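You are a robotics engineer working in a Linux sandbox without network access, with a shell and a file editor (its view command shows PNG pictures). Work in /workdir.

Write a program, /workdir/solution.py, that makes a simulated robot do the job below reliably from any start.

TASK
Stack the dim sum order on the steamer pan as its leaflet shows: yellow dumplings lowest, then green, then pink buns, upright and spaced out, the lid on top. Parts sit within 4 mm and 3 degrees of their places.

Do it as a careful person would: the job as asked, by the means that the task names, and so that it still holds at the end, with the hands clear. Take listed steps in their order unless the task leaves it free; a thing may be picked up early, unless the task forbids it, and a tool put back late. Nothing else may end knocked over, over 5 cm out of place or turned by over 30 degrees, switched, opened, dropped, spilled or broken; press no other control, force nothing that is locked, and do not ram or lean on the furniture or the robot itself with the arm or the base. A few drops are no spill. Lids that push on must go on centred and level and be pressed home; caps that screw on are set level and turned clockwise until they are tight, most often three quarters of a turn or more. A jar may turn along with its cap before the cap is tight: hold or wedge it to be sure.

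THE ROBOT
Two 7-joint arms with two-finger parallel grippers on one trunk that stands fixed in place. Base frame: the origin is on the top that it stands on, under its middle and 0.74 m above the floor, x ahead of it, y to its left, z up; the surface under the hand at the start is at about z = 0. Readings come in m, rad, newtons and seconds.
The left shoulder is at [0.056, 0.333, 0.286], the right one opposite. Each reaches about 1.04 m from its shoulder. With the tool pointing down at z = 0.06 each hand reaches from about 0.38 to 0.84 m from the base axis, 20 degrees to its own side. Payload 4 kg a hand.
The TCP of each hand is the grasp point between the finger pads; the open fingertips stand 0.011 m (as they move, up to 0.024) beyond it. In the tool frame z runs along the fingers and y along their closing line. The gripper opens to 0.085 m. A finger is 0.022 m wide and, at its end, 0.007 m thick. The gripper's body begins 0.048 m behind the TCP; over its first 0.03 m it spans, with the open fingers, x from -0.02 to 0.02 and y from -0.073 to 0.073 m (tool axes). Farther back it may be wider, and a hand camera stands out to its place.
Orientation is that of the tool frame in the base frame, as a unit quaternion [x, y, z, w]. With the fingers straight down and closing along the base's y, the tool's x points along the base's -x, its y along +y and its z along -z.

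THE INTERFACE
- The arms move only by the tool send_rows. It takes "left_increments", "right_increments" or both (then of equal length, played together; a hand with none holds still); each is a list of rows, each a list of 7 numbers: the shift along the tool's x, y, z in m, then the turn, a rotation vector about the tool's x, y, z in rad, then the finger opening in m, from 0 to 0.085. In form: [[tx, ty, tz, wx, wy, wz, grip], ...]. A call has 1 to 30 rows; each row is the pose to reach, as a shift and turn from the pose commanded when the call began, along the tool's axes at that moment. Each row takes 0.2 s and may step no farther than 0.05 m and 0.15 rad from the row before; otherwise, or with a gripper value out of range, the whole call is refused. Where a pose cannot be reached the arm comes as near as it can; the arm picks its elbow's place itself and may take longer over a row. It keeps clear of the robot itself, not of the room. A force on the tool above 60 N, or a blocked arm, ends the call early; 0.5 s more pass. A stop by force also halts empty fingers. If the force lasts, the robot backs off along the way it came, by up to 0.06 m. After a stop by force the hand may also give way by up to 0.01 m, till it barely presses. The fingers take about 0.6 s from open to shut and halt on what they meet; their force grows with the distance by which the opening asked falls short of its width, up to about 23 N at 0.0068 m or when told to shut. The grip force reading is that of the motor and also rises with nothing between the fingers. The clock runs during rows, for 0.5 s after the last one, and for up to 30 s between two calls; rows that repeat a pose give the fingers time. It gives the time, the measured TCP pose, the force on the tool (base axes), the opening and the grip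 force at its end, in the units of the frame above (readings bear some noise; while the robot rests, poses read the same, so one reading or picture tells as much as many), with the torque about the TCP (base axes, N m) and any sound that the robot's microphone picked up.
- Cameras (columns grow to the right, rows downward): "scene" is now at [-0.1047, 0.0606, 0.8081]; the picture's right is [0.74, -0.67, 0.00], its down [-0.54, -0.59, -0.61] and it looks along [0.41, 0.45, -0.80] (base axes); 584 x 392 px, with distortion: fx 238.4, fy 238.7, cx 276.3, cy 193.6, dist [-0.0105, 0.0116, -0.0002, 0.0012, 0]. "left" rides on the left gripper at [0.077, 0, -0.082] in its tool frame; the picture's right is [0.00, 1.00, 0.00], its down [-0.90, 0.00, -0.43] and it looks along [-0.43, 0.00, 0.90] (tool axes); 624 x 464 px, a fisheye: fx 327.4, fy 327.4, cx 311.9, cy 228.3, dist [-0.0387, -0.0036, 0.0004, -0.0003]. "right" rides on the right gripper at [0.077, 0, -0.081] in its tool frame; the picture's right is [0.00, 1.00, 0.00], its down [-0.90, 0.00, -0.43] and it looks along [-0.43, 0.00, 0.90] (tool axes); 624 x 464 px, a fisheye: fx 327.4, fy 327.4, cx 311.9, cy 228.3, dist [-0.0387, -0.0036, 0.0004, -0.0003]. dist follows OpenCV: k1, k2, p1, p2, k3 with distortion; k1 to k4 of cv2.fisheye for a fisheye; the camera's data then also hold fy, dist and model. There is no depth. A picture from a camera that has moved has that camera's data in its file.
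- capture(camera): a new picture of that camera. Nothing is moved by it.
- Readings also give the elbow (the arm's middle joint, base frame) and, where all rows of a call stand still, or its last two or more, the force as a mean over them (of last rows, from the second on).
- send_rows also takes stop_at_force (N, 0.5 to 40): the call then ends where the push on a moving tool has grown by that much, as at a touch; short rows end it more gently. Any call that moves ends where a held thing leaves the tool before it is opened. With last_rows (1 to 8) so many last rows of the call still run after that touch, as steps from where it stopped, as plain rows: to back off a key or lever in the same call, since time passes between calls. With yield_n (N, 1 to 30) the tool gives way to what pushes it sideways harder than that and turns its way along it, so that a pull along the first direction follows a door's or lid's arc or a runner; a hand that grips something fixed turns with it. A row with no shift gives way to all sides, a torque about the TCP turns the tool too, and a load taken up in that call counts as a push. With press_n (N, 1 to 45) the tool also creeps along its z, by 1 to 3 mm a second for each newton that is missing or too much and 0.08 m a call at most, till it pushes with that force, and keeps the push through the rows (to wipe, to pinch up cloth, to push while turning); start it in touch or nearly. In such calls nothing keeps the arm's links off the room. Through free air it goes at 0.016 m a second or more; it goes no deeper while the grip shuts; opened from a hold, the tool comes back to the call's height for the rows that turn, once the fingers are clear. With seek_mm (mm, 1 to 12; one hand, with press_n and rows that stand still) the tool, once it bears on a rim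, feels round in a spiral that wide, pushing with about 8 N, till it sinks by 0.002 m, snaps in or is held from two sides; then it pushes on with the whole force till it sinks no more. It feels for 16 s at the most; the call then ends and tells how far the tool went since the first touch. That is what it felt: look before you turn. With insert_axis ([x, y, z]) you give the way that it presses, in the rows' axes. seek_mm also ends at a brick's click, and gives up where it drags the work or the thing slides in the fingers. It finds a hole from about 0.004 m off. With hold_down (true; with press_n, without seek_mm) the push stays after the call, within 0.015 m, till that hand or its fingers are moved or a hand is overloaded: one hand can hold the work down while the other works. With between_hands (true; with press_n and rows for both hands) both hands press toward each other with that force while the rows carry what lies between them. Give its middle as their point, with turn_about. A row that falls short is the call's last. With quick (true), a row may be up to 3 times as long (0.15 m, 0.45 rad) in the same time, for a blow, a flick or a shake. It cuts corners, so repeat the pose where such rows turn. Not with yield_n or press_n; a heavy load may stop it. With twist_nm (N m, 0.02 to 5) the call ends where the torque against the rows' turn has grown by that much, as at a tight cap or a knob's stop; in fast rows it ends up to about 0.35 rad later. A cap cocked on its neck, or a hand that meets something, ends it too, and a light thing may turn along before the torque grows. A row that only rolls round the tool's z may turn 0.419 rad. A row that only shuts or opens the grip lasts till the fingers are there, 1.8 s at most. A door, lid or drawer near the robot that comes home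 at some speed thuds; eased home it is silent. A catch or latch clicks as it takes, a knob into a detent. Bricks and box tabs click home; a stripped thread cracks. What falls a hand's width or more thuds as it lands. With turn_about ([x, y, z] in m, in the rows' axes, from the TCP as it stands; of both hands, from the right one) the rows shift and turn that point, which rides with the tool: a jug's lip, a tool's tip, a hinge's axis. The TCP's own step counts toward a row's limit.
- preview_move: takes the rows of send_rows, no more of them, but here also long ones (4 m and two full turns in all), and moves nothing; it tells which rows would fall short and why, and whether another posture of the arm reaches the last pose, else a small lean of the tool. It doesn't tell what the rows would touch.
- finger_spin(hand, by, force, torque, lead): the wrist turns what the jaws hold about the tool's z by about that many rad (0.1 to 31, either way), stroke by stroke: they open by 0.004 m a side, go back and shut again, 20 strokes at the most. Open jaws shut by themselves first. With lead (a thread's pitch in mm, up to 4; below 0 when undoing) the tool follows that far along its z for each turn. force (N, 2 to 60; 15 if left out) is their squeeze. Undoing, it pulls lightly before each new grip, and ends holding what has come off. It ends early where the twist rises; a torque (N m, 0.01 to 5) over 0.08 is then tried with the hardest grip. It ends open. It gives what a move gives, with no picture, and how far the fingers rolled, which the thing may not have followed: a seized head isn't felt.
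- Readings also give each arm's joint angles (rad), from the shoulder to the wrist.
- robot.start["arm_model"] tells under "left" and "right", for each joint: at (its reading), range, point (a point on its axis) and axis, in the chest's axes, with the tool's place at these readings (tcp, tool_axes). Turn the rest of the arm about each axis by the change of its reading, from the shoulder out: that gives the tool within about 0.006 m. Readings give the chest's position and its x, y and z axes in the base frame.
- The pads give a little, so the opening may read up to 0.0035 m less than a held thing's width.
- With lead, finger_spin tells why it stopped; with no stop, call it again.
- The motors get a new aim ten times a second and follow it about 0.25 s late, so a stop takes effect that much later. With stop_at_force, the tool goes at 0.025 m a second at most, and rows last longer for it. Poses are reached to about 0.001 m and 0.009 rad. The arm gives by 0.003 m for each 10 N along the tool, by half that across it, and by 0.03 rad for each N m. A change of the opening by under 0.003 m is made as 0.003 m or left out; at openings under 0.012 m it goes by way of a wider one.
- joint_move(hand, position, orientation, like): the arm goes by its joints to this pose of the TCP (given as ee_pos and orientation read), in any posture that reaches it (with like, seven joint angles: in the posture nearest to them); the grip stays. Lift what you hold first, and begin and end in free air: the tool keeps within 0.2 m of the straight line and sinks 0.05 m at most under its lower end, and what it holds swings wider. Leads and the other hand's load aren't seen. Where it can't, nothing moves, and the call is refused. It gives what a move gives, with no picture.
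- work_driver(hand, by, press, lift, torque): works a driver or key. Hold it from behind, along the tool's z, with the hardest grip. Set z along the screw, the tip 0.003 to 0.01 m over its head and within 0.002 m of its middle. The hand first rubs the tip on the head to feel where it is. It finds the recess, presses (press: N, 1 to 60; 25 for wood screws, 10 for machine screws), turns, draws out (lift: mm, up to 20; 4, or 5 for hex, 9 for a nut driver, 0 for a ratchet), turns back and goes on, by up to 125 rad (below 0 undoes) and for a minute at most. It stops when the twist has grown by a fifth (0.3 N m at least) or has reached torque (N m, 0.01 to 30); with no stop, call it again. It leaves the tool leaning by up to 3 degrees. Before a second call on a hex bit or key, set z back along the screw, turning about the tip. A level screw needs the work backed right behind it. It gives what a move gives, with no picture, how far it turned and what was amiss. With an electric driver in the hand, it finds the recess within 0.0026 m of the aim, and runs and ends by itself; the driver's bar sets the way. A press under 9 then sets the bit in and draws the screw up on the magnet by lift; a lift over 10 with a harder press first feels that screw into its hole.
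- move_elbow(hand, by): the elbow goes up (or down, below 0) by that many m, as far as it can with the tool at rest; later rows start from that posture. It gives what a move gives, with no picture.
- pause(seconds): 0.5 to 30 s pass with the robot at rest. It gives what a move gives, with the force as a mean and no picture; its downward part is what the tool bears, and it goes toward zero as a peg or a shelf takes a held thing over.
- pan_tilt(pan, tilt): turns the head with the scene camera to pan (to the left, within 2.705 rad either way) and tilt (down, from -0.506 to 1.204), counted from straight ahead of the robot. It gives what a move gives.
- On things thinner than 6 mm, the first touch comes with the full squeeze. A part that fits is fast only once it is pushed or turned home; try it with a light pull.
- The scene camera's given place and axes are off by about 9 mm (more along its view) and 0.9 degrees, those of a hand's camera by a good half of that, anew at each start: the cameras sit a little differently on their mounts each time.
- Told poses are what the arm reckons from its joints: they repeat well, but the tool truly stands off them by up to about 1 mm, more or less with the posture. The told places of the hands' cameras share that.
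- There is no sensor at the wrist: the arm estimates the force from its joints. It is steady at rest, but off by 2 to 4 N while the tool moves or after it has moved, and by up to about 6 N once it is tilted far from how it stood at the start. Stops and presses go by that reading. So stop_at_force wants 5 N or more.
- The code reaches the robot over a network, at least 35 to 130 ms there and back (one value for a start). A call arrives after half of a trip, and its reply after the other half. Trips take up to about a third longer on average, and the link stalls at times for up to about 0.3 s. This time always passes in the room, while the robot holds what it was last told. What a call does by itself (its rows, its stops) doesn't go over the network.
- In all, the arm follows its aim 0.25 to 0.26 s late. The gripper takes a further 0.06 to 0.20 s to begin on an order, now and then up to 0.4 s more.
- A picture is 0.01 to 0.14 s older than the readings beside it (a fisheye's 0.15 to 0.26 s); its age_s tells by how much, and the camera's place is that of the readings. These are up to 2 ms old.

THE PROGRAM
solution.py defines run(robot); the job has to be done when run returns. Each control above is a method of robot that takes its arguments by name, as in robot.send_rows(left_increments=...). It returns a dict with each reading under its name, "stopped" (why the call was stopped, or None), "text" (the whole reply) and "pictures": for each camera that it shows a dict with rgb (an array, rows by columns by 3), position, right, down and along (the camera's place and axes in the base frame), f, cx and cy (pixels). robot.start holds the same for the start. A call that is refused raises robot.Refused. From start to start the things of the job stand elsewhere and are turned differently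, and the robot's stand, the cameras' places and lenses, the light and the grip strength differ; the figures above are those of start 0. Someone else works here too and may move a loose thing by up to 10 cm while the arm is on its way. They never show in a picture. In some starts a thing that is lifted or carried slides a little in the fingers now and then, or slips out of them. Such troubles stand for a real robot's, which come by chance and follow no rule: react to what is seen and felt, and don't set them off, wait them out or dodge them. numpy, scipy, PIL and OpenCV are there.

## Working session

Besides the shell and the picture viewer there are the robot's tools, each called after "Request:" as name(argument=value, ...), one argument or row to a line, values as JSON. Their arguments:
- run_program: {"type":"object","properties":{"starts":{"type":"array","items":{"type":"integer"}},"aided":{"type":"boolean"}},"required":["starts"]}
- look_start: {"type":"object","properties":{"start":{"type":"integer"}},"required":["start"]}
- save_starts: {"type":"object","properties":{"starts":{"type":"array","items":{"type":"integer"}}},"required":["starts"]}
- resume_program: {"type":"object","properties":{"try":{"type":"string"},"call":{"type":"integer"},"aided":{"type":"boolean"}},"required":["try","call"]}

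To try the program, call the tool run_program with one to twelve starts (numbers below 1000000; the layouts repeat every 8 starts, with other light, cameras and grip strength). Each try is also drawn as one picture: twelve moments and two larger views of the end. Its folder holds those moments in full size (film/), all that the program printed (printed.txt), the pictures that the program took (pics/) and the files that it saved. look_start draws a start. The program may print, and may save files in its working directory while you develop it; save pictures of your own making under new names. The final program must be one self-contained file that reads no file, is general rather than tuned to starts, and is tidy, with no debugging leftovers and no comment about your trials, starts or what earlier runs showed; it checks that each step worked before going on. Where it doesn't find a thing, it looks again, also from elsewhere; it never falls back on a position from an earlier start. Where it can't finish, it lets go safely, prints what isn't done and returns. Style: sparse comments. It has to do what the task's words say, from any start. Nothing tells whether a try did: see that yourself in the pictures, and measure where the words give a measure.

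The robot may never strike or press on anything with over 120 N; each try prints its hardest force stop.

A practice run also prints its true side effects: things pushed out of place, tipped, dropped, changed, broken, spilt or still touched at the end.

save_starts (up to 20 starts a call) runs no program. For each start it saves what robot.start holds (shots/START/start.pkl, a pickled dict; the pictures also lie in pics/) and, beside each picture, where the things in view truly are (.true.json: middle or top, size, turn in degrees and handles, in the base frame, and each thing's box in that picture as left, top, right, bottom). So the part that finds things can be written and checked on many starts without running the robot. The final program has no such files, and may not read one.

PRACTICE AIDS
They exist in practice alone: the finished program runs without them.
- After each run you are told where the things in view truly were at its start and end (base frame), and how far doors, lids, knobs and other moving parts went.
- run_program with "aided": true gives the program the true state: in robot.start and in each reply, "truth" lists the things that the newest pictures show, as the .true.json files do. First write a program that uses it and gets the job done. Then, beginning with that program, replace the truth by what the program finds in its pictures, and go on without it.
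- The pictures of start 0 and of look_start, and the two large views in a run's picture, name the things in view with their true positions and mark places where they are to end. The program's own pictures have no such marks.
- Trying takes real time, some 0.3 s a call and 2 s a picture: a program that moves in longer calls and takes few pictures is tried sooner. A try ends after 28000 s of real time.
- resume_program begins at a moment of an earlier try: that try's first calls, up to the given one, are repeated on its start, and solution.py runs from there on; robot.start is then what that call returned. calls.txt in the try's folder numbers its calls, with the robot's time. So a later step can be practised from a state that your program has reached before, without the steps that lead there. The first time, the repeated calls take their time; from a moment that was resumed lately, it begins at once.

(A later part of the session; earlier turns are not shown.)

```bash
cd /workdir && sed -n 290,510p src/j.py
```

```text
    def find_top(self, view, half):
        """Measures the top of the stack anew; gives where this picture shows it, or None."""
        top = self.stack[-1]
        for guess in [top.centre] + spot_rims(view, top.shape, top.centre, half):
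            fit = Fit(view, top.shape, guess)
            if fit.support > 0.6 and fit.visible > 0.3:
                shift = fit.centre - top.centre
                moved = np.linalg.norm(shift) > 0.004
                for thing in self.stack if moved else [top]:
                    thing.centre = thing.centre + shift * (1 if moved else 0.25 * fit.visible ** 2)
                return fit.centre
        return None

    def look_at_stack(self, twist=None):
        """A close picture of the stack, and by how much it shows things off their places."""
        for height in (0.18, 0.3, 0.18):
            old = self.stack[-1].centre
            view = self.look(old, height, twist)
            seen = self.find_top(view, 0.13) if view else None
            if seen is not None and flat(seen, old) < 0.03 and height < 0.2:
                return view, seen - self.stack[-1].centre
        raise Trouble('the stack is not in sight')

    # Baskets and lid

    def seat(self, shape):
        """Where the next part's rim belongs: on the top one, as near the pan's axis as the nesting allows."""
        top = self.stack[-1].centre
        inward = at(self.stack[0].centre - top, 0)
        return top + inward * min(1, 0.0013 / (np.linalg.norm(inward) + 1e-9)) + (shape.below - NEST) * UP

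    def locate_part(self, shape, near):
        """The nearest loose part of this shape, freshly measured."""
        for _ in range(4):
            self.find({shape: 1}, [near])
            old = min(self.of_kind(shape), key=lambda thing: flat(thing.centre, near))
            view = self.look(old.centre, 0.2)
            self.loose.remove(old)
            found = find_parts(view, old.centre, 0.14, (shape,)) if view else []
            self.note(found)
            for thing in found:
                if thing in self.loose and flat(thing.centre, old.centre) < 0.03:
                    return thing
        raise Trouble(f'no {shape.name} stays in sight')

    def grasps(self, part):
        """Tool poses that pinch a basket's wall or the lid's handle, and the opening to come with."""
        if part.shape is LID:
            axes = part.axes @ level(part.yaw + np.array([0, np.pi]))
            return np.stack([part.centre + part.axes @ [0, 0, 0.0425]] * 2), axes, 0.04
        yaws, sides = grid(YAWS, np.array([-1, 1]))
        axes = part.axes @ level(yaws)
        return part.centre + axes[:, :, 1] * sides[:, None] * WALL_RADIUS + 0.002 * axes[:, :, 2], axes, 0.03

    def setting(self, part, positions, axes):
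        """Tool poses that put part, as held in the given poses, on its seat."""
        change = turn(wrap(self.direction - part.yaw, np.pi) * UP) @ turn(swing(part.axes[:, 2], UP))
        return self.seat(part.shape) + (positions - part.centre) @ change.T, change @ axes

    def hovers(self, part, position, axes):
        """Poses beside a setting pose from which the camera sees the stack past the held part."""
        offset = (part.centre - self.arm.position) @ self.arm.axes
        sides = [np.sign(offset[1])] if part.shape is BASKET else [1, -1]
        return np.array([position + axes @ [-0.045, 0.12 * side, 0] + 0.04 * UP for side in sides])

    def pick_part(self, part):
        """Pinches part; gives its fit as seen in the hand, or None if it is not there."""
        arm = self.arm
        positions, axes, opening = self.grasps(part)
        ends, end_axes = self.setting(part, positions, axes)
        balls = hand_balls(opening)
        below = [thing for thing in self.stack if flat(thing.centre, part.centre) < 0.05]
        cost = self.cost(positions, axes, balls, self.solids(part, *below)) + self.turning(positions, axes)
        cost += arm.strain(ends + 0.04 * UP, end_axes) + arm.strain(positions + 0.08 * UP, axes)
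        cost += 6 * np.linalg.norm((positions - self.stack[0].centre)[:, :2], axis=1)
        best = cost.argmin()
        if cost[best] > 100:
            raise Trouble(f'the {part.shape.name} cannot be reached')
        position, axes = positions[best], axes[best]
        arm.grip = opening
        self.travel(position + 0.045 * UP, axes)
        check = measure_part(arm.view(), part.shape, part.centre, axes=part.axes, least=0.45)
        if not check or flat(check.centre, part.centre) > 0.004:
            return None
        if arm.touch(position, 12, 0.005) and np.linalg.norm(position - arm.position) > 0.004:
            arm.go(arm.position + 0.05 * UP)
            return None
        arm.go(position, axes)
        arm.set_grip(0.0, 3)
        view = arm.view()
        resting, held = (measure_part(view, part.shape, part.centre, loose, part.axes, least=0.45)
                         for loose in (False, True))
        if not (resting and held and 0.003 < arm.reading('opening') < 0.016):
            arm.set_grip(opening)
            arm.go(arm.position + 0.05 * UP)
            return None
        self.origin = arm.position, arm.axes, opening
        turned = wrap(resting.yaw - check.yaw, np.pi / 2)
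        pinched = arm.position + turn(turned * UP) @ (part.centre - arm.position)
        part.centre = pinched + arm.axes[:, 0] * ((resting.centre - pinched) @ arm.axes[:, 0]) / 2
        part.yaw += wrap(resting.yaw - part.yaw, np.pi / 2)
        held.yaw = part.yaw + wrap(held.yaw - part.yaw, np.pi / 2)
        return held

    def carry_part(self, part, first):
        """Brings the held part to the stack and seats it; tells whether it stayed in the hand."""
        arm, shape = self.arm, part.shape
        period = np.pi if shape is BASKET else np.pi / 2

        def in_tool(thing):
            return (thing.centre - arm.position) @ arm.axes, arm.axes.T @ thing.axes, arm.axes.T @ heading(thing.yaw)

        def in_base(centre, axes, line):
            return Thing(shape, arm.position + arm.axes @ centre, bearing(arm.axes @ line), arm.axes @ axes)

        known, seen = in_tool(part), in_tool(first)
        now = known
        ring = np.concatenate([(shape.radius - 0.01) * heading(YAWS[::3]), [[0, 0, 0]]]) - (shape.below - 0.01) * UP
        self.load = np.column_stack([known[0] + ring @ known[1].T, np.full(len(ring), 0.01)])
        arm.go(arm.position + 0.03 * UP, step=0.012, within=0.004)
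        for attempt in range(4):
            held = in_base(*now)
            position, axes = self.setting(held, arm.position, arm.axes)
            hovers = self.hovers(held, position, axes)
            hovers = np.concatenate([hovers + lift * UP for lift in (0, 0.02, 0.04, 0.06)])
            cost = self.cost(hovers, np.stack([axes] * len(hovers)), self.balls(), self.solids())
            self.travel(hovers[(cost + 10 * hovers[:, 2]).argmin()], axes, 0.03)
            view = arm.view()
            expected = in_base(*now)
            last = measure_part(view, shape, expected.centre, True, expected.axes, WIDE, 0.45)
            if arm.reading('opening') < 0.002 or last is None:
                return False
            # The two fits in the hand share their bias, so their difference is how the part slid.
            last.yaw = expected.yaw + wrap(last.yaw - expected.yaw, period)
            centre, frame, line = in_tool(last)
            lean, spin = swing(seen[1][:, 2], frame[:, 2]), swing(seen[2], line)
            slid = np.linalg.norm(centre - seen[0]) > 0.0025 or np.linalg.norm([lean, spin], axis=1).max() > 0.03
            if slid:
                now = known[0] + centre - seen[0], turn(lean) @ known[1], turn(spin) @ known[2]
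            view.hide(last)
            before = self.stack[-1].centre
            if self.find_top(view, 0.13) is None or flat(before, self.stack[-1].centre) > 0.004:
                continue
            position, axes = self.setting(in_base(*now), arm.position, arm.axes)
            self.travel(position + 0.027 * UP, axes, 0.025)
            arm.go(position + 0.011 * UP, axes, 0.008, within=0.0006)
            # It is let go just short of its seat: a held part drags along what it touches.
            arm.touch(position + (0.001 if slid else 0.002) * UP, 7)
            if arm.position[2] < position[2] + 0.0045 or attempt == 3:
                return True
            arm.go(position + 0.03 * UP, axes, 0.012)
        raise Trouble('the stack is not in sight')

    def move_part(self, part):
        """Takes part to the stack; tells whether it is there now."""
        first = self.pick_part(part)
        if not first:
            return flat(part.centre, self.stack[0].centre) < 0.05
        self.loose.remove(part)
        placed = self.carry_part(part, first)
        self.load = self.origin = None
        self.arm.set_grip(self.arm.reading('opening') + 0.006)
        self.arm.set_grip(0.022 if part.shape is BASKET else 0.03, 3)
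        self.arm.go(self.arm.position + 0.045 * UP, step=0.02, within=0.004)
        return placed

    def stack_part(self, shape):
        there = self.again
        for _ in range(9):
            part = None
            if there:
                seat = self.seat(shape)
                self.loose = [thing for thing in self.loose if flat(thing.centre, seat) > 0.05] + [Thing(shape, seat)]
                part = self.gauge(shape, seat)
                self.loose[-1:] = [part] if part else []
                if (part and part.centre[2] == seat[2] and flat(part.centre, self.stack[0].centre) < 0.003
                        and abs(wrap(part.yaw - self.direction, np.pi)) < np.radians(2.2)):
                    self.stack.append(self.loose.pop())
                    return
            there = self.move_part(part or self.locate_part(shape, self.stack[0].centre))
        raise Trouble(f'the {shape.name} does not sit in its place')

    # Dumplings

    def slots(self, angles):
        middle = at((self.stack[0].centre + self.stack[-1].centre) / 2, self.stack[-1].centre[2] - SLATS_BELOW_RIM)
        return middle + SLOT_RADIUS * heading(self.direction + np.radians(angles))

    def basket_solids(self, inside):
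        top = self.stack[-1].centre
        wall = [top[0], top[1], 0.067, 0.076, top[2]]
        return [thing.solid() for thing in self.loose + inside] + [wall]

    def pinch(self, kind, foot, axes):
        """TCP positions that hold a dumpling with the fingertips just above its foot."""
        along = axes[..., 2]
        upright = -along[..., 2:]
        tip = 0.0035 + 0.011 * np.sqrt(1 - np.minimum(upright, 1) ** 2)
        return foot + kind.middle * UP + along * ((kind.middle - tip) / upright - fingertip(kind.width))

    def plan_dumpling(self, food, slots, inside):
        """The tool's axes at the pick and at the set-down, and the slot's index, with the least cost."""
        kind, tilts = food.shape, np.arange(0, 0.51, 0.05)
        yaws, leans = grid(YAWS, tilts)
        axes = pose(yaws, leans)
        others = [thing for thing in inside if thing is not food]
        around = self.basket_solids(others) if food in inside else self.solids(food)
        picks = self.pinch(kind, food.centre, axes)
        pick = self.cost(picks, axes, hand_balls(kind.width + 0.012), around, 0.008) + self.turning(picks, axes)
        pick = (pick + self.arm.strain(picks + 0.07 * UP, axes)).reshape(len(YAWS), -1)
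        places = []
        for slot in slots:
            sets = self.pinch(kind, slot, axes)
            cost = self.cost(sets, axes, hand_balls(kind.width + 0.008), self.basket_solids(others), 0.008)
            places.append(cost + self.arm.strain(sets + 0.07 * UP, axes) + 0.5 * self.turning(sets, axes))
        place = np.reshape(places, (-1, len(tilts)))
        total = pick.min(0) + place.min(0) + 5 * tilts
        best = total.argmin()
        if total[best] > 100:
            raise Trouble(f'a {kind.name} dumpling cannot be reached')
```

```bash
cd /workdir && cat src/v0.py src/v1.py
```

```text
import cv2
import numpy as np
from scipy.ndimage import gaussian_filter1d, map_coordinates
from scipy.optimize import least_squares
from scipy.spatial.transform import Rotation

UP = np.array([0.0, 0.0, 1.0])


def wrap(angle, period=2 * np.pi):
    return (angle + period / 2) % period - period / 2


def heading(angle):
    angle = np.asarray(angle, float)
    return np.stack([np.cos(angle), np.sin(angle), np.zeros_like(angle)], -1)


def bearing(vector):
    return float(np.arctan2(vector[1], vector[0]))


def flat(a, b):
    return float(np.hypot(a[0] - b[0], a[1] - b[1]))


def at(point, z):
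    return np.array([point[0], point[1], z], float)


def turn(vector):
    return Rotation.from_rotvec(vector).as_matrix()


class View:
    """A picture, with its camera's model and the part of it that the gripper leaves free."""

    def __init__(self, picture, gain=None, mount=None):
        self.picture = picture
        rgb = np.asarray(picture['rgb'], np.float32)
        self.gain = self.grey_balance(rgb) if gain is None else gain
        self.rgb = np.minimum(rgb * self.gain, 255 * self.gain.min()).astype(np.float32)
        self.fisheye = picture.get('model') == 'fisheye'
        self.dist = np.array([*picture.get('dist', []), 0, 0, 0, 0, 0], float)
        self.focal = np.array([picture['f'], picture.get('fy', picture['f'])])
        self.middle = np.array([picture['cx'], picture['cy']])
        self.free = np.ones(rgb.shape[:2], np.uint8)
        if self.fisheye:
            v, u = np.indices(self.free.shape)
            self.free[np.hypot(u - self.middle[0], v - self.middle[1]) > 0.97 * self.focal[0]] = 0
        self.set_mount(mount)

    @staticmethod
    def grey_balance(rgb):
        pixels = cv2.blur(rgb, (5, 5))[::4, ::4].reshape(-1, 3)
        pixels = pixels[(pixels.min(1) > 45) & (pixels.max(1) < 240)]
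        gain = np.ones(3, np.float32)
        for spread in (0.3, 0.15, 0.08):
            scaled = pixels * gain
            grey = pixels[np.ptp(scaled, axis=1) < spread * scaled.max(1)]
            if len(grey) > 100:
                gain = np.median(grey.mean(1, keepdims=True) / grey, axis=0)
        return gain.astype(np.float32)

    def set_mount(self, mount):
        self.mount = mount = np.zeros(6) if mount is None else mount
        axes = np.column_stack([self.picture[k] for k in ('right', 'down', 'along')])
        self.position = np.asarray(self.picture['position']) + axes @ mount[:3]
        self.axes = axes @ turn(mount[3:])

    def project(self, points):
        x, y, z = np.moveaxis((points - self.position) @ self.axes, -1, 0)
        k = self.dist
        if self.fisheye:
            r = np.hypot(x, y) + 1e-12
            t = np.minimum(np.arctan2(r, z), 1.5)
            s = t * np.polyval([k[3], k[2], k[1], k[0], 1], t * t) / r
            u, v = x * s, y * s
        else:
            x, y = x / np.maximum(z, 1e-3), y / np.maximum(z, 1e-3)
            q = np.minimum(x * x + y * y, 4)
            s = np.polyval([k[4], k[1], k[0], 1], q)
            u = x * s + 2 * k[2] * x * y + k[3] * (q + 2 * x * x)
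            v = y * s + 2 * k[3] * x * y + k[2] * (q + 2 * y * y)
        return np.stack([u, v], -1) * self.focal + self.middle

    def rays(self, pixels):
        m = (np.asarray(pixels, float) - self.middle) / self.focal
        r = np.linalg.norm(m, axis=-1, keepdims=True) + 1e-12
        k = self.dist
        terms = [k[3], k[2], k[1], k[0], 1] if self.fisheye else [k[4], k[1], k[0], 1]
        t = r
        for _ in range(6):
            t = r / np.polyval(terms, t * t)
        t = t if self.fisheye else np.arctan(t)
        return np.concatenate([m / r * np.sin(t), np.cos(t)], -1) @ self.axes.T

    def on_plane(self, pixels, z):
        ray = self.rays(pixels)
        return self.position + ray * (z - self.position[2]) / np.minimum(ray[..., 2:], -1e-3)

    def read(self, pixels):
        grid = np.asarray(pixels, np.float32).reshape(pixels.shape[0], -1, 2)
        colour = cv2.remap(self.rgb, grid, None, cv2.INTER_LINEAR, borderMode=cv2.BORDER_REPLICATE)
        free = cv2.remap(self.free, grid, None, cv2.INTER_NEAREST)
        return colour.reshape(*pixels.shape[:-1], 3), free.reshape(pixels.shape[:-1]) > 0

    def sample(self, points):
        return self.read(self.project(points))

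    def plan(self, centre, half, step):
        """The picture as seen from above on the level of centre: rows run along y, columns along x."""
        ticks = np.arange(-round(half / step), round(half / step) + 1) * step
        points = centre + np.stack([*np.meshgrid(ticks, ticks), np.zeros((len(ticks),) * 2)], -1)
        return (points, *self.sample(points))

    def outline(self, points):
        hull = cv2.convexHull(self.project(points).astype(np.int32))
        return cv2.fillConvexPoly(np.zeros_like(self.free), hull, 1) > 0

    def hide_fingers(self, position, axes, opening):
        gap = opening / 2
        tip = 0.025 - 0.012 * (opening / 0.085) ** 2
        for side in (1, -1):
            for sections in (((tip, gap, gap + 0.008, 0.012), (tip - 0.04, gap, gap + 0.015, 0.013)),
                             ((tip - 0.04, gap, gap + 0.02, 0.015), (-0.055, gap / 2, 0.05 + gap / 2, 0.02))):
                corners = [[x, side * y, z] for z, inner, outer, width in sections
                           for x in (-width, width) for y in np.linspace(inner, outer, 4)]
                self.free[self.outline(position + np.array(corners) @ axes.T)] = 0
        self.free = cv2.erode(self.free, np.ones((7, 7), np.uint8))

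    def hide(self, *things):
        for thing in things:
            self.free[self.outline(thing.centre + thing.shape.skin @ thing.axes.T)] = 0


# Weights of red, green and blue that fall across an edge, from the thing to what is behind it.
LIGHT = np.array([0.5, 0.5, 0.0])
BAMBOO = np.array([[1.0, 0.0, -0.75], LIGHT])
YELLOWNESS = np.array([0.3, 0.3, -1.0])
GREENNESS = np.array([-0.625, 1.0, -0.375])
FILLING = np.array([0.2, -0.9, 0.8])
GARNISH = np.array([1.0, -1.2, -0.2])


class Rim:
    """A round part that reaches below and above its rim, with the rim's edges (radius, rise, channel, sign)."""

    def __init__(self, name, below, above, *circles):
        self.name, self.below, self.above, self.circles = name, below, above, circles
        self.radius = circles[0][0]
        ring = (self.radius + 0.002) * heading(np.linspace(0, 2 * np.pi, 48))
        self.skin = np.concatenate([ring, ring - below * UP])

    def contours(self, view, centre, axes):
        out = heading(np.linspace(0, 2 * np.pi, 120, endpoint=False))
        for radius, rise, channel, sign in self.circles:
            local = radius * out + rise * UP
            points = centre + local @ axes.T
            tangent = view.project(points + 1e-3 * np.cross(UP, out) @ axes.T) - view.project(points)
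            yield local, sign * tangent[:, ::-1] * [-1, 1] / np.linalg.norm(tangent, axis=1, keepdims=True), channel


class Dumpling:
    """A round body of this least width: its outline, then its top marks, each a channel and a profile (r, z in mm)."""

    def __init__(self, name, width, *bodies):
        self.name, self.width = name, width
        out = heading(np.linspace(0, 2 * np.pi, 72, endpoint=False))
        self.bodies = [(channel, np.concatenate([r * out + z * UP for r, z in profile]) / 1000)
                       for channel, profile in bodies]
        self.radius, _, self.height = self.bodies[0][1].max(0)
        self.middle = 0.45 * self.height
        self.skin = self.bodies[0][1]
        self.underside = [self.bodies[0], (np.array([LIGHT, -LIGHT]), self.skin[:72])][:len(bodies)]

    def contours(self, view, centre, axes):
        for channel, skin in self.bodies if (view.position - centre) @ axes[:, 2] > 0 else self.underside:
            count = 48 if skin.max(0)[0] > 0.01 else 20
            normal = heading(np.linspace(0, 2 * np.pi, count, endpoint=False))[:, :2]
            yield skin[np.argmax(normal @ view.project(centre + skin @ axes.T).T, axis=1)], normal, channel


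class Plates:
    """A light thing made of flat plates, each given by its corners."""

    def __init__(self, *plates):
        self.plates = np.array(plates)
        self.radius, self.middle = np.abs(self.plates).max(), self.plates[..., 2].mean()

    def contours(self, view, centre, axes):
        for corners in self.plates:
            local = np.linspace(corners, np.roll(corners, 1, 0), 16)[1:-1]
            tangent = np.gradient(view.project(centre + local @ axes.T), axis=0).reshape(-1, 2)
            side = np.sign(np.linalg.det(centre + corners[:3] @ axes.T - view.position))
            normal = side * tangent[:, ::-1] * [-1, 1] / np.linalg.norm(tangent, axis=1, keepdims=True)
            yield local.reshape(-1, 3), normal, LIGHT


def trace(view, shape, centre, axes, reach):
    """Edges near the shape's contours: model points, pixels, normals, and how many points lay in view."""
    found, visible, total = [], [], 0
    for index, (local, normal, channel) in enumerate(shape.contours(view, centre, axes)):
        points = centre + local @ axes.T
        pixels = view.project(points)
        span = np.maximum(reach * view.focal[0] / np.linalg.norm(points - view.position, axis=1), 2.0)
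        steps = np.arange(-np.ceil(span.max()) - 3, np.ceil(span.max()) + 3.1, 0.5)
        colour, free = view.read(pixels[:, None] + steps[:, None] * normal[:, None])
        level = colour.max(2).mean(1, keepdims=True) + 30
        fall = (-2 * gaussian_filter1d(colour @ np.atleast_2d(channel).T, 2.0, axis=1, order=1)).max(2) / level
        near = np.abs(steps) <= span[:, None]
        peak = (fall >= np.roll(fall, 1, 1)) & (fall > np.roll(fall, -1, 1)) & near & free
        score = np.where(peak, np.minimum(fall, 0.06) * (1 - 0.5 * np.abs(steps) / span[:, None]), 0)
        rows, best = np.arange(len(points)), np.clip(score.argmax(1), 1, len(steps) - 2)
        a, b, c = (fall[rows, best + i] for i in (-1, 0, 1))
        offset = steps[best] + 0.25 * (a - c) / np.minimum(a - 2 * b + c, -1e-9)
        seen = free[:, np.abs(steps) <= 2].all(1)
        good = seen & peak[rows, best] & (b > 0.008)
        found.append(np.column_stack([local, pixels + offset[:, None] * normal, normal, 0 * b + index])[good])
        visible.append(seen.sum())
        total += len(seen)
    return np.concatenate(found), np.array(visible), total


def misfit(view, edges, centre, axes):
    return np.sum((view.project(centre + edges[:, :3] @ axes.T) - edges[:, 3:5]) * edges[:, 5:7], axis=1)


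class Fit:
    """The place of a shape in one picture. With loose, its height and lean are found as well."""

    def __init__(self, view, shape, centre, reaches=(0.004, 0.002, 0.0012), axes=np.eye(3), loose=False):
        self.view, self.shape, self.centre, self.axes = view, shape, np.array(centre, float), axes
        self.support = self.marks = self.visible = 0.0
        start = np.zeros(5 if loose else 3 if isinstance(shape, Rim) else 2)
        self.height, self.stiffness = centre[2], 0.02 if loose else 1.0
        for reach in reaches:
            self.edges, visible, total = trace(view, shape, self.centre, self.axes, reach)
            if len(self.edges) < 12:
                self.support = self.marks = 0.0
                return
            scale = view.focal[0] / np.linalg.norm(self.centre - view.position)
            x = least_squares(self.residual, start, loss='cauchy', f_scale=max(0.5, 0.3 * reach * scale),
                              xtol=1e-3, ftol=1e-4).x
            self.centre, self.axes = self.moved(x)
            close = np.abs(misfit(view, self.edges, self.centre, self.axes)) < max(1.0, 0.0009 * scale)
            self.support, self.visible = close.sum() / visible.sum(), visible.sum() / total
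            self.marks = np.sum(close & (self.edges[:, 7] > 0)) / max(visible[1:].sum(), 10)
        self.edges = self.edges[close]
        if not loose:
            # A rim may look a little large or small; it is put back on its level along the line of sight.
            size = (self.height - view.position[2]) / (self.centre[2] - view.position[2])
            self.centre = at(view.position + size * (self.centre - view.position), self.height)
            self.support *= abs(size - 1) < 0.05

    def moved(self, x):
        x = np.append(x, np.zeros(5 - len(x)))
        return self.centre + x[:3] / 1000, turn([x[3] / 100, x[4] / 100, 0]) @ self.axes

    def residual(self, x):
        centre, axes = self.moved(x)
        rise = np.full(100, 100 * self.stiffness * (centre[2] - self.height))
        return np.concatenate([misfit(self.view, self.edges, centre, axes), rise, 0.1 * x[2:]])


def fit_pose(views, shape, centre, axes, reaches):
    """A shape's pose from several pictures: the share of its contours that they show, its place and its axes."""
    def moved(x):
        turned = turn(x[3:] / 1000 / shape.radius) @ axes
        return centre + x[:3] / 1000 + shape.middle * (axes - turned)[:, 2], turned

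    def residual(x):
        return np.concatenate([misfit(view, edges, *moved(x)) for view, edges in zip(views, found)] + [0.05 * x])

    for reach in reaches:
        found, visible, _ = zip(*(trace(view, shape, centre, axes, reach) for view in views))
        x = least_squares(residual, np.zeros(6), loss='cauchy', f_scale=400 * reach, xtol=1e-2, ftol=1e-3).x
        close = np.exp(-(residual(x)[:-6] / (800 * reach)) ** 2).sum()
        centre, axes = moved(x)
    return close / max(np.concatenate(visible).sum(), 30 * len(views)), centre, axes
```

```bash
cd /workdir && cat src/v2.py; cat src/dbg.py; cat e26.py e27.py e28.py; cat vis.py
```

```text
# Sizes in m. A part's place is the middle of its rim; a dumpling's is the middle of its foot.
BOARD_TOP, TRAY_FLOOR = 0.012, 0.016
NEST, SLATS_BELOW_RIM, WALL_RADIUS = 0.007, 0.044, 0.0701
PAN = Rim('pan', 0.040, 0.0, (0.0819, 0.0, LIGHT, 1), (0.0688, -0.001, LIGHT, -1))
BASKET = Rim('basket', 0.056, 0.0, (0.0753, -0.0024, BAMBOO, 1), (0.0678, 0.0, LIGHT, -1))
LID = Rim('lid', 0.0205, 0.040, (0.0765, 0.0, BAMBOO, 1))
YELLOW = Dumpling('yellow', 0.0314,
                  (YELLOWNESS, [(13.3, 0), (15.9, 6), (16.4, 13), (16.6, 26.3), (12.3, 29.5)]),
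                  (FILLING, [(12.4, 27.5), (12.2, 29.5)]), (-GREENNESS, [(4.2, 31.5), (3.6, 33)]))
GREEN = Dumpling('green', 0.0371,
                 (GREENNESS, [(14.9, 0), (17, 3), (19.3, 7), (19.3, 12), (18, 17), (13, 22), (4, 31)]),
                 (LIGHT, [(4.9, 32)]))
PINK = Dumpling('pink', 0.0409,
                (-GREENNESS, [(14.4, 0), (17.9, 3), (20.3, 7), (21.1, 12), (20, 18), (16.9, 24), (11, 30), (3, 35)]))
ORDER = ((YELLOW, (45, 135, 225, 315)), (GREEN, (90, 210, 330)), (PINK, (90, 210, 330)))
SLOT_RADIUS = 0.0343
WIDE = (0.012, 0.006, 0.003, 0.0012)


def annulus(inner, outer, step):
    n = int(np.ceil(outer / step))
    y, x = np.mgrid[-n:n + 1, -n:n + 1] * step
    r = np.hypot(x, y)
    weight = ((r >= inner) & (r <= outer)).astype(np.float32)
    return weight / weight.sum(), x / np.maximum(r, step), y / np.maximum(r, step)


def spread(image, kernel):
    return cv2.filter2D(image.astype(np.float32), -1, kernel.astype(np.float32), borderType=cv2.BORDER_CONSTANT)


def peaks(score, least, apart):
    score = score.copy()
    while score.max() > least:
        row, column = np.unravel_index(score.argmax(), score.shape)
        yield row, column, float(score[row, column])
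        cv2.circle(score, (int(column), int(row)), int(apart), 0, -1)


def hues(colour):
    """Masks of the pixels that are tan or yellow, green and pink."""
    r, g, b = np.moveaxis(colour, -1, 0)
    level = colour.max(-1) + 10
    green, warm = colour @ GREENNESS / level, ((r + g) / 2 - b) / level
    is_green = (green > 0.12) & (g > 1.04 * r)
    is_pink = (green < -0.1) & (b > g - 0.02 * level) & (b > 0.3 * r)
    is_tan = (warm > 0.14) & (g > 0.55 * r) & ~is_green & ~is_pink
    return {name: mask & (level > 45) for name, mask in (('yellow', is_tan), ('green', is_green), ('pink', is_pink))}


def roundness(colour, free, step, circles):
    """For each place in a plan, how much of these circles about it shows as an edge: 0 to 1."""
    level = cv2.GaussianBlur(colour.max(2), (0, 0), 3) + 30
    score = 0
    for radius, _, channel, sign in circles:
        image = cv2.GaussianBlur((colour @ np.atleast_2d(channel).mean(0)).astype(np.float32), (0, 0), 1)
        gy, gx = np.gradient(image) / level
        weight = free / (np.hypot(gx, gy) + 0.01)
        band, x, y = annulus(radius - 0.75 * step, radius + 0.75 * step, step)
        fall = -sign * (spread(gx * weight, band * x) + spread(gy * weight, band * y))
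        score = score + fall / np.maximum(spread(free, band), 0.6) / len(circles)
    return score


def spot_rims(view, shape, around, half, least=0.4, step=0.002):
    """Rough places on the level of around where the picture shows this rim, best first."""
    points, colour, free = view.plan(around, half + 0.09, step)
    disc = annulus(0, 0.065, step)[0]
    tan = spread(hues(colour)['yellow'] & free, disc) / np.maximum(spread(free, disc), 0.1)
    score = roundness(colour, free, step, shape.circles) * (tan < 0.35 if shape is PAN else tan > 0.2)
    score *= np.abs(points - around).max(2) <= half
    return [points[i, j] for i, j, _ in peaks(score, least, 0.06 / step)]


def grain(view, centre, axes, periods, angles):
    """Direction and strength of the stripes in a disc, given as periods at angles to that direction."""
    ticks = np.arange(-56, 57) * 0.001
    x, y = np.meshgrid(ticks, ticks)
    colour, free = view.sample(centre + np.stack([x, y, 0 * x], -1) @ axes.T)
    weight = (np.clip(1.5 - 1.5 * (x * x + y * y) / 0.056 ** 2, 0, 1) * free).astype(np.float32)
    image = np.log(colour @ np.array([0.25, 0.25, 0.5], np.float32) + 20)
    image -= cv2.GaussianBlur(image * weight, (0, 0), 7) / (cv2.GaussianBlur(weight, (0, 0), 7) + 1e-6)
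    spectrum = np.abs(np.fft.fftshift(np.fft.fft2(image * weight, (512, 512)))) / max(weight.sum(), 1500)
    directions = np.arange(0, np.pi, 0.002)
    strength = 1
    for period, angle in zip(periods, angles):
        radii = 0.512 / period * np.array([0.96, 1, 1.04])[:, None, None]
        u, v = np.moveaxis(256 + radii * heading(directions + angle)[:, :2], -1, 0)
        strength = strength * np.sqrt(np.abs(map_coordinates(spectrum, [v, u], order=3).max(0)))
    return float(directions[strength.argmax()]), float(strength.max()), float(np.median(strength))


def slats(fit):
    """Direction of a basket's slats, or None where it shows none."""
    angle, peak, usual = grain(fit.view, fit.centre - SLATS_BELOW_RIM * fit.axes[:, 2], fit.axes,
                               (0.016, 0.008), (np.pi / 2, np.pi / 2))
    return bearing(fit.axes @ heading(angle)) if peak > max(0.03, 4 * usual) else None


def handle(fit):
    """Direction of the lid's handle: that line of the weave along which the weave is hidden."""
    angle, peak, usual = grain(fit.view, fit.centre + 0.008 * fit.axes[:, 2], fit.axes,
                               (0.0147, 0.0147), (np.pi / 4, -np.pi / 4))
    if peak < max(0.008, 2.5 * usual):
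        return None

    def weave(direction):
        along, across = heading(direction), heading(direction + np.pi / 2)
        local = (np.linspace(-0.026, 0.026, 53)[:, None, None] * along
                 + np.linspace(-0.0025, 0.0025, 5)[:, None] * across + 0.035 * UP)
        colour, free = fit.view.sample(fit.centre + local @ fit.axes.T)
        image = gaussian_filter1d(np.log(colour.sum(2) + colour[..., 2] + 60), 1.0, axis=0)
        ripple = (image - gaussian_filter1d(image, 5.0, axis=0))[free]
        return np.abs(ripple).mean() if ripple.size else 1.0

    return bearing(fit.axes @ heading(min((angle, angle + np.pi / 2), key=weave)))


def spot_food(view, around, half, step=0.0015):
    """Rough places (kind, foot) of what looks like dumplings on the level of around."""
    points, colour, free = view.plan(around + 0.029 * UP, half, step)
    score = roundness(colour, free, step, [(0.0123, 0, FILLING, 1)])
    found = [(YELLOW, at(points[i, j], around[2])) for i, j, _ in peaks(score, 0.5, 0.02 / step)]
    points, colour, free = view.plan(around + 0.014 * UP, half, step)
    masks = hues(colour)
    for kind in (YELLOW, GREEN, PINK):
        mask = masks[kind.name] & free
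        inside, outside = annulus(0, 0.9 * kind.radius, step)[0], annulus(0.026, 0.031, step)[0]
        score = (spread(mask, inside) / np.maximum(spread(free, inside), 0.6)
                 - spread(mask, outside) / np.maximum(spread(free, outside), 0.3))
        if kind is not YELLOW:
            edge = roundness(colour, free, step, [(kind.radius, 0, kind.bodies[0][0], 1)])
            score = np.maximum(score, edge * (spread(mask, inside) > 0.1))
        found += [(kind, at(points[i, j], around[2]))
                  for i, j, _ in peaks(cv2.GaussianBlur(score, (0, 0), 1), 0.45, 0.027 / step)]
    return found


class Thing:
    """A part or dumpling as last seen."""

    def __init__(self, shape, centre, yaw=0.0, axes=np.eye(3), fit=None):
        self.shape, self.centre, self.yaw, self.axes = shape, np.array(centre, float), yaw, axes
        self.fit = fit

    @property
    def middle(self):
        return self.centre + self.shape.middle * self.axes[:, 2]

    def solid(self):
        """The thing as an upright tube: x, y, inner radius, outer radius, top."""
        if isinstance(self.shape, Dumpling):
            return [*self.middle[:2], -1, self.shape.radius, self.middle[2] + 0.55 * self.shape.height]
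        return [*self.centre[:2], -1, self.shape.radius + 0.001, self.centre[2] + self.shape.above]


def measure_part(view, shape, guess, loose=False, axes=np.eye(3), reaches=(0.005, 0.0025, 0.0012), least=0.55):
    fit = Fit(view, shape, guess, reaches, axes, loose)
    if fit.support < least or fit.visible < (0.2 if flat(view.position, guess) < 0.12 else 0.35):
        return None
    yaw = {BASKET: slats, LID: handle}.get(shape, lambda _: 0.0)(fit)
    return None if yaw is None else Thing(shape, fit.centre, yaw, fit.axes, fit=fit)


def find_parts(view, around, half, shapes=(PAN, BASKET, LID)):
    """The pan, baskets and lid that stand on the board."""
    found = []
    for shape in shapes:
        for guess in spot_rims(view, shape, at(around, BOARD_TOP + shape.below), half, 0.45):
            thing = measure_part(view, shape, guess, least=0.8 if shape is LID else 0.5)
            if thing and all(flat(thing.centre, other.centre) > 0.1 for other in found):
                found.append(thing)
    return found


def find_food(view, around, half, guesses=(), least=0.6):
    """The dumplings that stand upright on the level of around."""
    found = []
    for kind, guess in [*guesses, *spot_food(view, around, half)]:
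        fit = Fit(view, kind, guess, (0.005, 0.003, 0.0015))
        coloured = hues(view.plan(fit.centre + kind.middle * UP, 0.011, 0.002)[1])[kind.name].mean() > 0.4
        good = coloured and fit.visible > 0.55 and fit.support > least and (kind is PINK or fit.marks > 0.5)
        if good and all(flat(fit.centre, other.centre) > 0.02 for other in found):
            found.append(Thing(kind, fit.centre, fit=fit))
    return found


def rough_mount(view):
    """How far the camera sits off its told place along its view, from how large the rims look; None without rims."""
    offsets = []
    for shape in (PAN, BASKET):
        for guess in spot_rims(view, shape, at(view.position, BOARD_TOP + shape.below), 0.3, 0.3, 0.003):
            part = measure_part(view, shape, guess, True, reaches=WIDE[1:], least=0.8)
            if part and part.axes[2, 2] > 0.99 and abs(part.centre[2] - guess[2]) < 0.035:
                offsets.append((guess[2] - part.centre[2]) / view.axes[2, 2])
    return np.array([0, 0, np.median(offsets), 0, 0, 0]) if offsets else None


def calibrate(views):
    """How the camera sits off its told place, from rims that several pictures share."""
    mount = views[-1].mount
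    for _ in range(3):
        for view in views:
            view.set_mount(mount)
        fits = [thing.fit for view in views for thing in find_parts(view, view.position, 0.3)]
        marks, seen = [], []
        for fit in fits:
            same = [i for i, m in enumerate(marks) if m.shape is fit.shape and flat(m.centre, fit.centre) < 0.05]
            seen.append(same[0] if same else len(marks))
            marks += [] if same else [fit]

        def residual(x):
            errors = [np.tile(x[:6] / 0.012, 10)]
            for fit, i in zip(fits, seen):
                fit.view.set_mount(x[:6])
                errors.append(misfit(fit.view, fit.edges, at(x[6 + 2 * i:], fit.centre[2]), np.eye(3)))
            return np.concatenate(errors)

        if len(fits) < len(marks) + 3:
            return None
        x = np.concatenate([mount] + [m.centre[:2] for m in marks])
        x = least_squares(residual, x, loss='cauchy', f_scale=1.0, x_scale=0.001, ftol=1e-5).x
        mount = x[:6]
    return mount if np.median(np.abs(residual(x))) < 0.7 else None


import pickle, traceback, time as _time
LOG=[]; TR={}
def _name(t): return {'pork':'yellow','chive':'green','peach':'pink'}.get(t['name'].split()[0],t['name'].split()[-1])
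def _r(x,k=1000,n=1): return np.round(np.array(x,float)*k,n).tolist()
def _truth(state,name,p):
    c=[t for t in state.get('truth') or [] if _name(t)==name]
    if not c: return None
    off={'basket':.028,'lid':-.0095,'pan':.02}
    P=lambda t:np.array(t['centre'])+UP*off.get(name,-t['size'][2]/2)
    t=min(c,key=lambda t:np.linalg.norm(P(t)-p))
    return 'true-est %s yaw %s tilt %s'%(_r(P(t)-p),t['yaw'],t['tilt'])
def _wrap(cls,name,fn):
    old=getattr(cls,name)
    def new(self,*a,**k):
        r=old(self,*a,**k); fn(self,r,*a,**k); return r
    setattr(cls,name,new)
OUT=[]
def _p(self,*a): OUT.append(' '.join(map(str,('%6.1f'%self.state['time_s'],*a))))
def _view(self,v):
    import sys
    who=sys._getframe(2).f_code.co_name+'/'+sys._getframe(3).f_code.co_name
    pic={k:x for k,x in v.picture.items() if k!='rgb'}; pic['png']=cv2.imencode('.png',np.asarray(v.picture['rgb']))[1]
    LOG.append((who,pic,self.state.get('truth'),(self.position,self.axes),self.reading('opening'),self.state['time_s'],self.mount,self.gain))
_wrap(Arm,'view',_view)
def _send(self,r,rows,**k):
    hi=self.posture(self.position,self.axes)[1]; d=np.linalg.norm(hi-self.reading('elbow')); TR['elbow']=max(TR.get('elbow',0),d); TR['calls']=TR.get('calls',0)+1
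    if 'seq' in TR: TR['seq'].append('%.1f%s'%(self.reading('opening')*1e3,'!' if r or self.reading('grip_force')>4 else ''))
    if r and 'changed' not in r and not ('held thing' in r and not any(rows[0][:6])): _p(self,'STOP',r[:70],'rows',len(rows),'grip',_r(self.grip),_r(self.reading('opening')))
    if 'short' in self.state['text'] or 'fell' in self.state['text']: _p(self,'SHORT',[l for l in self.state['text'].split('\n') if 'short' in l or 'fell' in l][0][:200])
    snd=[l for l in self.state['text'].split('\n') if 'sound' in l.lower() or 'thud' in l]
    if snd: _p(self,'SOUND',snd[0][:120])
_wrap(Arm,'send',_send)
_re=Arm.raise_elbow
def _raise(self):
    d=lambda:np.linalg.norm(self.posture(self.position,self.axes)[1]-self.reading('elbow'))
    a,t,p=d(),self.state['time_s'],self.position; _re(self)
    if a>.07 and (d()>.07 or a>.13 or np.linalg.norm(p-self.position)>.002): _p(self,'elbow',self.side,_r([a,d()],n=0),'dt %.1f'%(self.state['time_s']-t),'shift',_r(self.position-p),_r(self.reading('joint angles'),1,2))
Arm.raise_elbow=_raise
_wrap(Arm,'unwind',lambda s,r:_p(s,'UNWIND',s.side,_r(s.reading('joint angles'),1,2)))
_wrap(Job,'tune_camera',lambda s,r,*a:_p(s,'mount',s.arm.side,_r(s.arm.mount),len(s.loose)))
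_wrap(Job,'survey',lambda s,r:_p(s,'survey dir %.1f'%np.degrees(s.direction),'pan',_r(s.stack[0].centre),len(s.loose),'pics',len(LOG)))
_wrap(Job,'pick_part',lambda s,r,p:r is None and _p(s,'pick failed',p.shape.name))
_wrap(Job,'stack_part',lambda s,r,sh:_p(s,'STACKED',sh.name,_r(s.stack[-1].centre-s.stack[0].centre),'%.1f'%np.degrees(wrap(s.stack[-1].yaw-s.direction,np.pi)),_truth(s.state,sh.name,s.stack[-1].centre)))
_wrap(Arm,'touch',lambda s,r,p,f,*a:f<10 and s.position[2]-p[2]>.0015 and _p(s,'touch',r,_r(s.position-p),s.reading('contact_force')))
_mp=measure_part
def measure_part(view,shape,guess,loose=False,*a,**k):
    r=_mp(view,shape,guess,loose,*a,**k)
    if loose and TR['job'].stack and (r is None or np.linalg.norm(r.centre-guess)>.0045 or r.axes[2,2]<.9986): _p(TR['job'],'  loose',shape.name,r and (_r(r.centre-guess),_r(r.axes[:2,2],57.3),round(float(np.degrees(r.yaw)%180),1),'s%.2f'%r.fit.support),r and _truth(TR['job'].state,shape.name,r.centre))
    return r
_wrap(Job,'move_dumpling',lambda s,r,f,an,ins:(r!='set' or f in ins) and _p(s,f.shape.name,r,'from',_r(f.centre,n=0),'tilt %.2f'%np.arccos(min(1,-s.arm.axes[2,2])),'stray' if f in ins else ''))
_ts=Arm.take_softly
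def _take(s,w):
    TR['seq']=[]; _ts(s,w); seq=TR.pop('seq'); ts=[t for t in s.state.get('truth') or [] if _name(t) in ('yellow','green','pink')]; tw=None
    if ts: t=min(ts,key=lambda t:np.linalg.norm(t['centre']-s.position)); tw={'y':33,'g':39,'p':43}[_name(t)[0]]*np.cos(wrap(np.radians(t['yaw'])-bearing(s.axes[:,1]),np.pi/5))
    _p(s,'  GRIP felt %.1f'%(w*1e3),'true',tw and '%.1f'%tw,' '.join(seq))
Arm.take_softly=_take
_ho=Job.holds
def _holds(s,view,kind,grip,*a):
    r=_ho(s,view,kind,grip,*a); t=_truth(s.state,kind.name,s.arm.position+s.arm.axes@grip[0])
    if not r or (t and (max(map(abs,eval(t[9:t.index(']')+1])))>2.2 or int(t.split()[-1])>3)): _p(s,'   holds',r,t,'op',_r(s.arm.reading('opening')-kind.width))
    return r
Job.holds=_holds
def _fill(s,r,kind,angles):
    fs=find_food(View_last[0],s.stack[-1].centre-SLATS_BELOW_RIM*UP,.07)
    _p(s,'filled',kind.name,[round(min([flat(f.centre,x) for f in fs]+[.099])*1e3,1) for x in s.slots(angles)],[_truth(s.state,kind.name,x)[9:].split(' yaw')[0] for x in s.slots(angles)] if s.state.get('truth') else '')
View_last=[None]
_wrap(Job,'look_at_stack',lambda s,r,*a:View_last.__setitem__(0,r[0]))
_wrap(Job,'fill',_fill)
def _fl(s,r,kind,*a):
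    if r is None: return _p(s,'  LOST not found',kind.name)
    ts=[t for t in s.state.get('truth') or [] if _name(t)==kind.name]; c=r.centre+r.axes[:,2]*kind.height/2; t=ts and min(ts,key=lambda t:np.linalg.norm(t['centre']-c))
    _p(s,'  FOUND',kind.name,_r(c,n=0),'tilt %.0f'%np.degrees(np.arccos(min(1,r.axes[2,2]))),t and ('true',t['tilt'],_r(t['centre']-c)),'pic',len(LOG)-1)
_wrap(Job,'find_lost',_fl)
_wrap(Job,'lean_over',lambda s,r,p,A,h:_p(s,'  lean yaw %.0f %.1f'%(np.degrees(yaw_and_lean(A)[0]),yaw_and_lean(A)[1][1])))
_ji=Job.__init__
def _init(s,robot): _ji(s,robot); TR['job']=s
Job.__init__=_init
_run=run
def run(robot):
    try: _run(robot)
    except Exception: print(traceback.format_exc()[-900:])
    open('notes.txt','w').write('\n'.join(OUT)+'\n'); print('end t',TR['job'].state['time_s'],'calls',TR.get('calls'),'pics',len(LOG),'elbow %.3f'%TR.get('elbow',0))
    pickle.dump(LOG,open('log.pkl','wb'))

def run(robot):
    job=Job(robot); S={'n':0}; go=Arm.go
    frac=np.random.default_rng(int(np.asarray(robot.start['pictures']['scene']['rgb']).sum())).uniform(.05,.9)
    def go2(self,position,axes=None,step=.04,within=.0015,wary=False):
        if wary:
            S['n']+=1
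            if S['n']==2:
                P,A=self.path(position,axes,.02); k=int(frac*len(P)); go(self,P[k],A[k],step,within); self.set_grip(.012); robot.pause(seconds=1); print('let go at',round(frac,2)); return False
        return go(self,position,axes,step,within,wary)
    Arm.go=go2
    try: job.attempt('x',job.survey); print('survey ok',len(job.loose))
    except Exception: print(traceback.format_exc()[-500:])
    job.withdraw()
    open('notes.txt','w').write('\n'.join(OUT)+'\n'); pickle.dump(LOG,open('log.pkl','wb'))

_run2=run
def run(robot):
    S={'n':0}; go=Arm.go; done=set()
    def once(k):
        if k in done: return False
        done.add(k); return True
    def go2(self,position,axes=None,step=.04,within=.0015,wary=False):
        if wary and not TR['job'].stack:
            S['n']+=1
            if S['n']==2:
                P,A=self.path(position,axes,.02); k=int(.24*len(P)); go(self,P[k],A[k],step,within); self.set_grip(.012); robot.pause(seconds=1); return False
        return go(self,position,axes,step,within,wary)
    Arm.go=go2
    ho=Job.holds
    def holds(s,v,kind,*a):
        if kind is YELLOW and once('y'): raise Trouble('test: yellow just lifted')
        if kind is GREEN and s.load is not None and once('g'): raise Trouble('test: green over basket')
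        return ho(s,v,kind,*a)
    Job.holds=holds
    ft=Job.find_top
    def find_top(s,v,h):
        if s.load is not None and len(s.load)>1 and len(s.stack) in(3,4) and once(len(s.stack)): raise Trouble('test: part held')
        return ft(s,v,h)
    Job.find_top=find_top
    md=Job.move_dumpling
    def move(s,food,an,ins):
        if food not in ins and (food.shape is PINK and len(an)==1 and once('p') or food.shape is GREEN and once('g2')):
            A=s.plan_dumpling(food,s.slots(an),ins)[0]; s.travel(s.pinch(food.shape,food.centre,A)+.06*UP,A); s.loose=[t for t in s.loose if t.shape is not food.shape]; return 'moved'
        return md(s,food,an,ins)
    Job.move_dumpling=move
    _run2(robot)

def run(robot):
    job=Job(robot); rng=np.random.default_rng(int(np.asarray(robot.start['pictures']['scene']['rgb']).sum())+SEED)
    try:
      job.survey(); job.stack_part(BASKET); arm=job.arm; top=job.stack[-1].centre; inside=[]
      for i,k in enumerate([YELLOW,GREEN,PINK][j] for j in list(rng.permutation(3))+[rng.integers(3)]):
        f=[t for t in job.of_kind(k) if t.centre[2]==TRAY_FLOOR]; f=f[rng.integers(len(f))]
        A,EA,_=job.plan_dumpling(f,job.slots(np.array([0.,90,180,270])),[]); arm.grip=k.width+.012
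        job.travel(job.pinch(k,f.centre,A)+.06*UP,A); fit=Fit(arm.view(),k,f.centre,(.005,.003,.0015)); job.loose.remove(f)
        if fit.support<.5: continue
        p=job.pinch(k,fit.centre,A); job.lift_dumpling(Thing(k,fit.centre),p,A,.06); job.origin=None
        w=rng.integers(3); goal=at(top+.02*heading(rng.uniform(0,6.3)),top[2]+.03) if w==0 else at(p+(top-p)*rng.uniform(.2,.45),.07)
        b=bearing(goal-arm.shoulder); c=[pose(b+d,rng.uniform(1.1,1.4)) for d in rng.uniform(-2,2,60)]
        B=min(c,key=lambda B:job.cost(goal[None],B[None],job.balls(),job.solids())[0]+100*(abs(arm.posture(goal,B)[3]-arm.posture(goal,plumb(B))[3])>1)+rng.uniform(0,6))
        job.lean_over(goal,B,.06); arm.go(goal,B,.02,.01); arm.set_grip(k.width+.016,6); arm.go(goal+.08*UP,B,within=.01); job.travel(arm.position,plumb(B))
        _p(job,'DROP',k.name,w)
        try: job.retrieve(k,inside,f.centre)
        except Trouble as e: _p(job,'TROUBLE',e); job.withdraw(); arm.unwind()
        job.look(top,.3)
        K={'yellow':YELLOW,'green':GREEN,'pink':PINK}; T=[Thing(K[_name(u)],u['centre']-UP*u['size'][2]/2) for u in job.state['truth'] if _name(u) in K]
        _p(job,'END tilts',[u['tilt'] for u in job.state['truth'] if _name(u) in K and u['tilt']>3])
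        inside=[t for t in T if flat(t.centre,top)<.07]; job.note([t for t in T if all(flat(t.centre,o.centre)>.008 for o in job.loose)])
    except Exception: print(traceback.format_exc()[-700:])
    open('notes.txt','w').write('\n'.join(OUT)+'\n'); pickle.dump(LOG,open('log.pkl','wb'))
SEED=0
for f in ('v0','v1','v2','v4','v3'): exec(open(f'src/{f}.py').read())
from data import *
import time
np.set_printoptions(precision=4,suppress=True,linewidth=170)
def mk(l,gain=None,mount=None):
    tag,c,tr,(p,R),op=l
    v=View(c,gain,mount); v.hide_fingers(p,R,op); return v
NAME={'pork':'yellow','chive':'green','peach':'pink'}
def tname(t): return NAME.get(t['name'].split()[0],t['name'].split()[-1])
def rl(run):
    L=pickle.load(open(f'runs/{run}/log.pkl','rb')); out=[]
    for who,pic,tr,(p,R),op,t,mount,gain in L:
        pic=dict(pic); pic['rgb']=cv2.imdecode(pic.pop('png'),1); out.append(dict(who=who,pic=pic,truth=tr,p=p,R=R,op=op,t=t,mount=mount,gain=gain))
    return out
def vw(l,mount=None):
    v=View(l['pic'],l['gain'],l['mount'] if mount is None else mount); v.hide_fingers(l['p'],l['R'],l['op']); return v
def show(L,idx,n=4,sc=.75,name='v/a.png'): mont([lab(L[i]['pic']['rgb'],'%d %s %.0f'%(i,L[i]['who'],L[i]['t'])) for i in idx],n,name,sc)
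```

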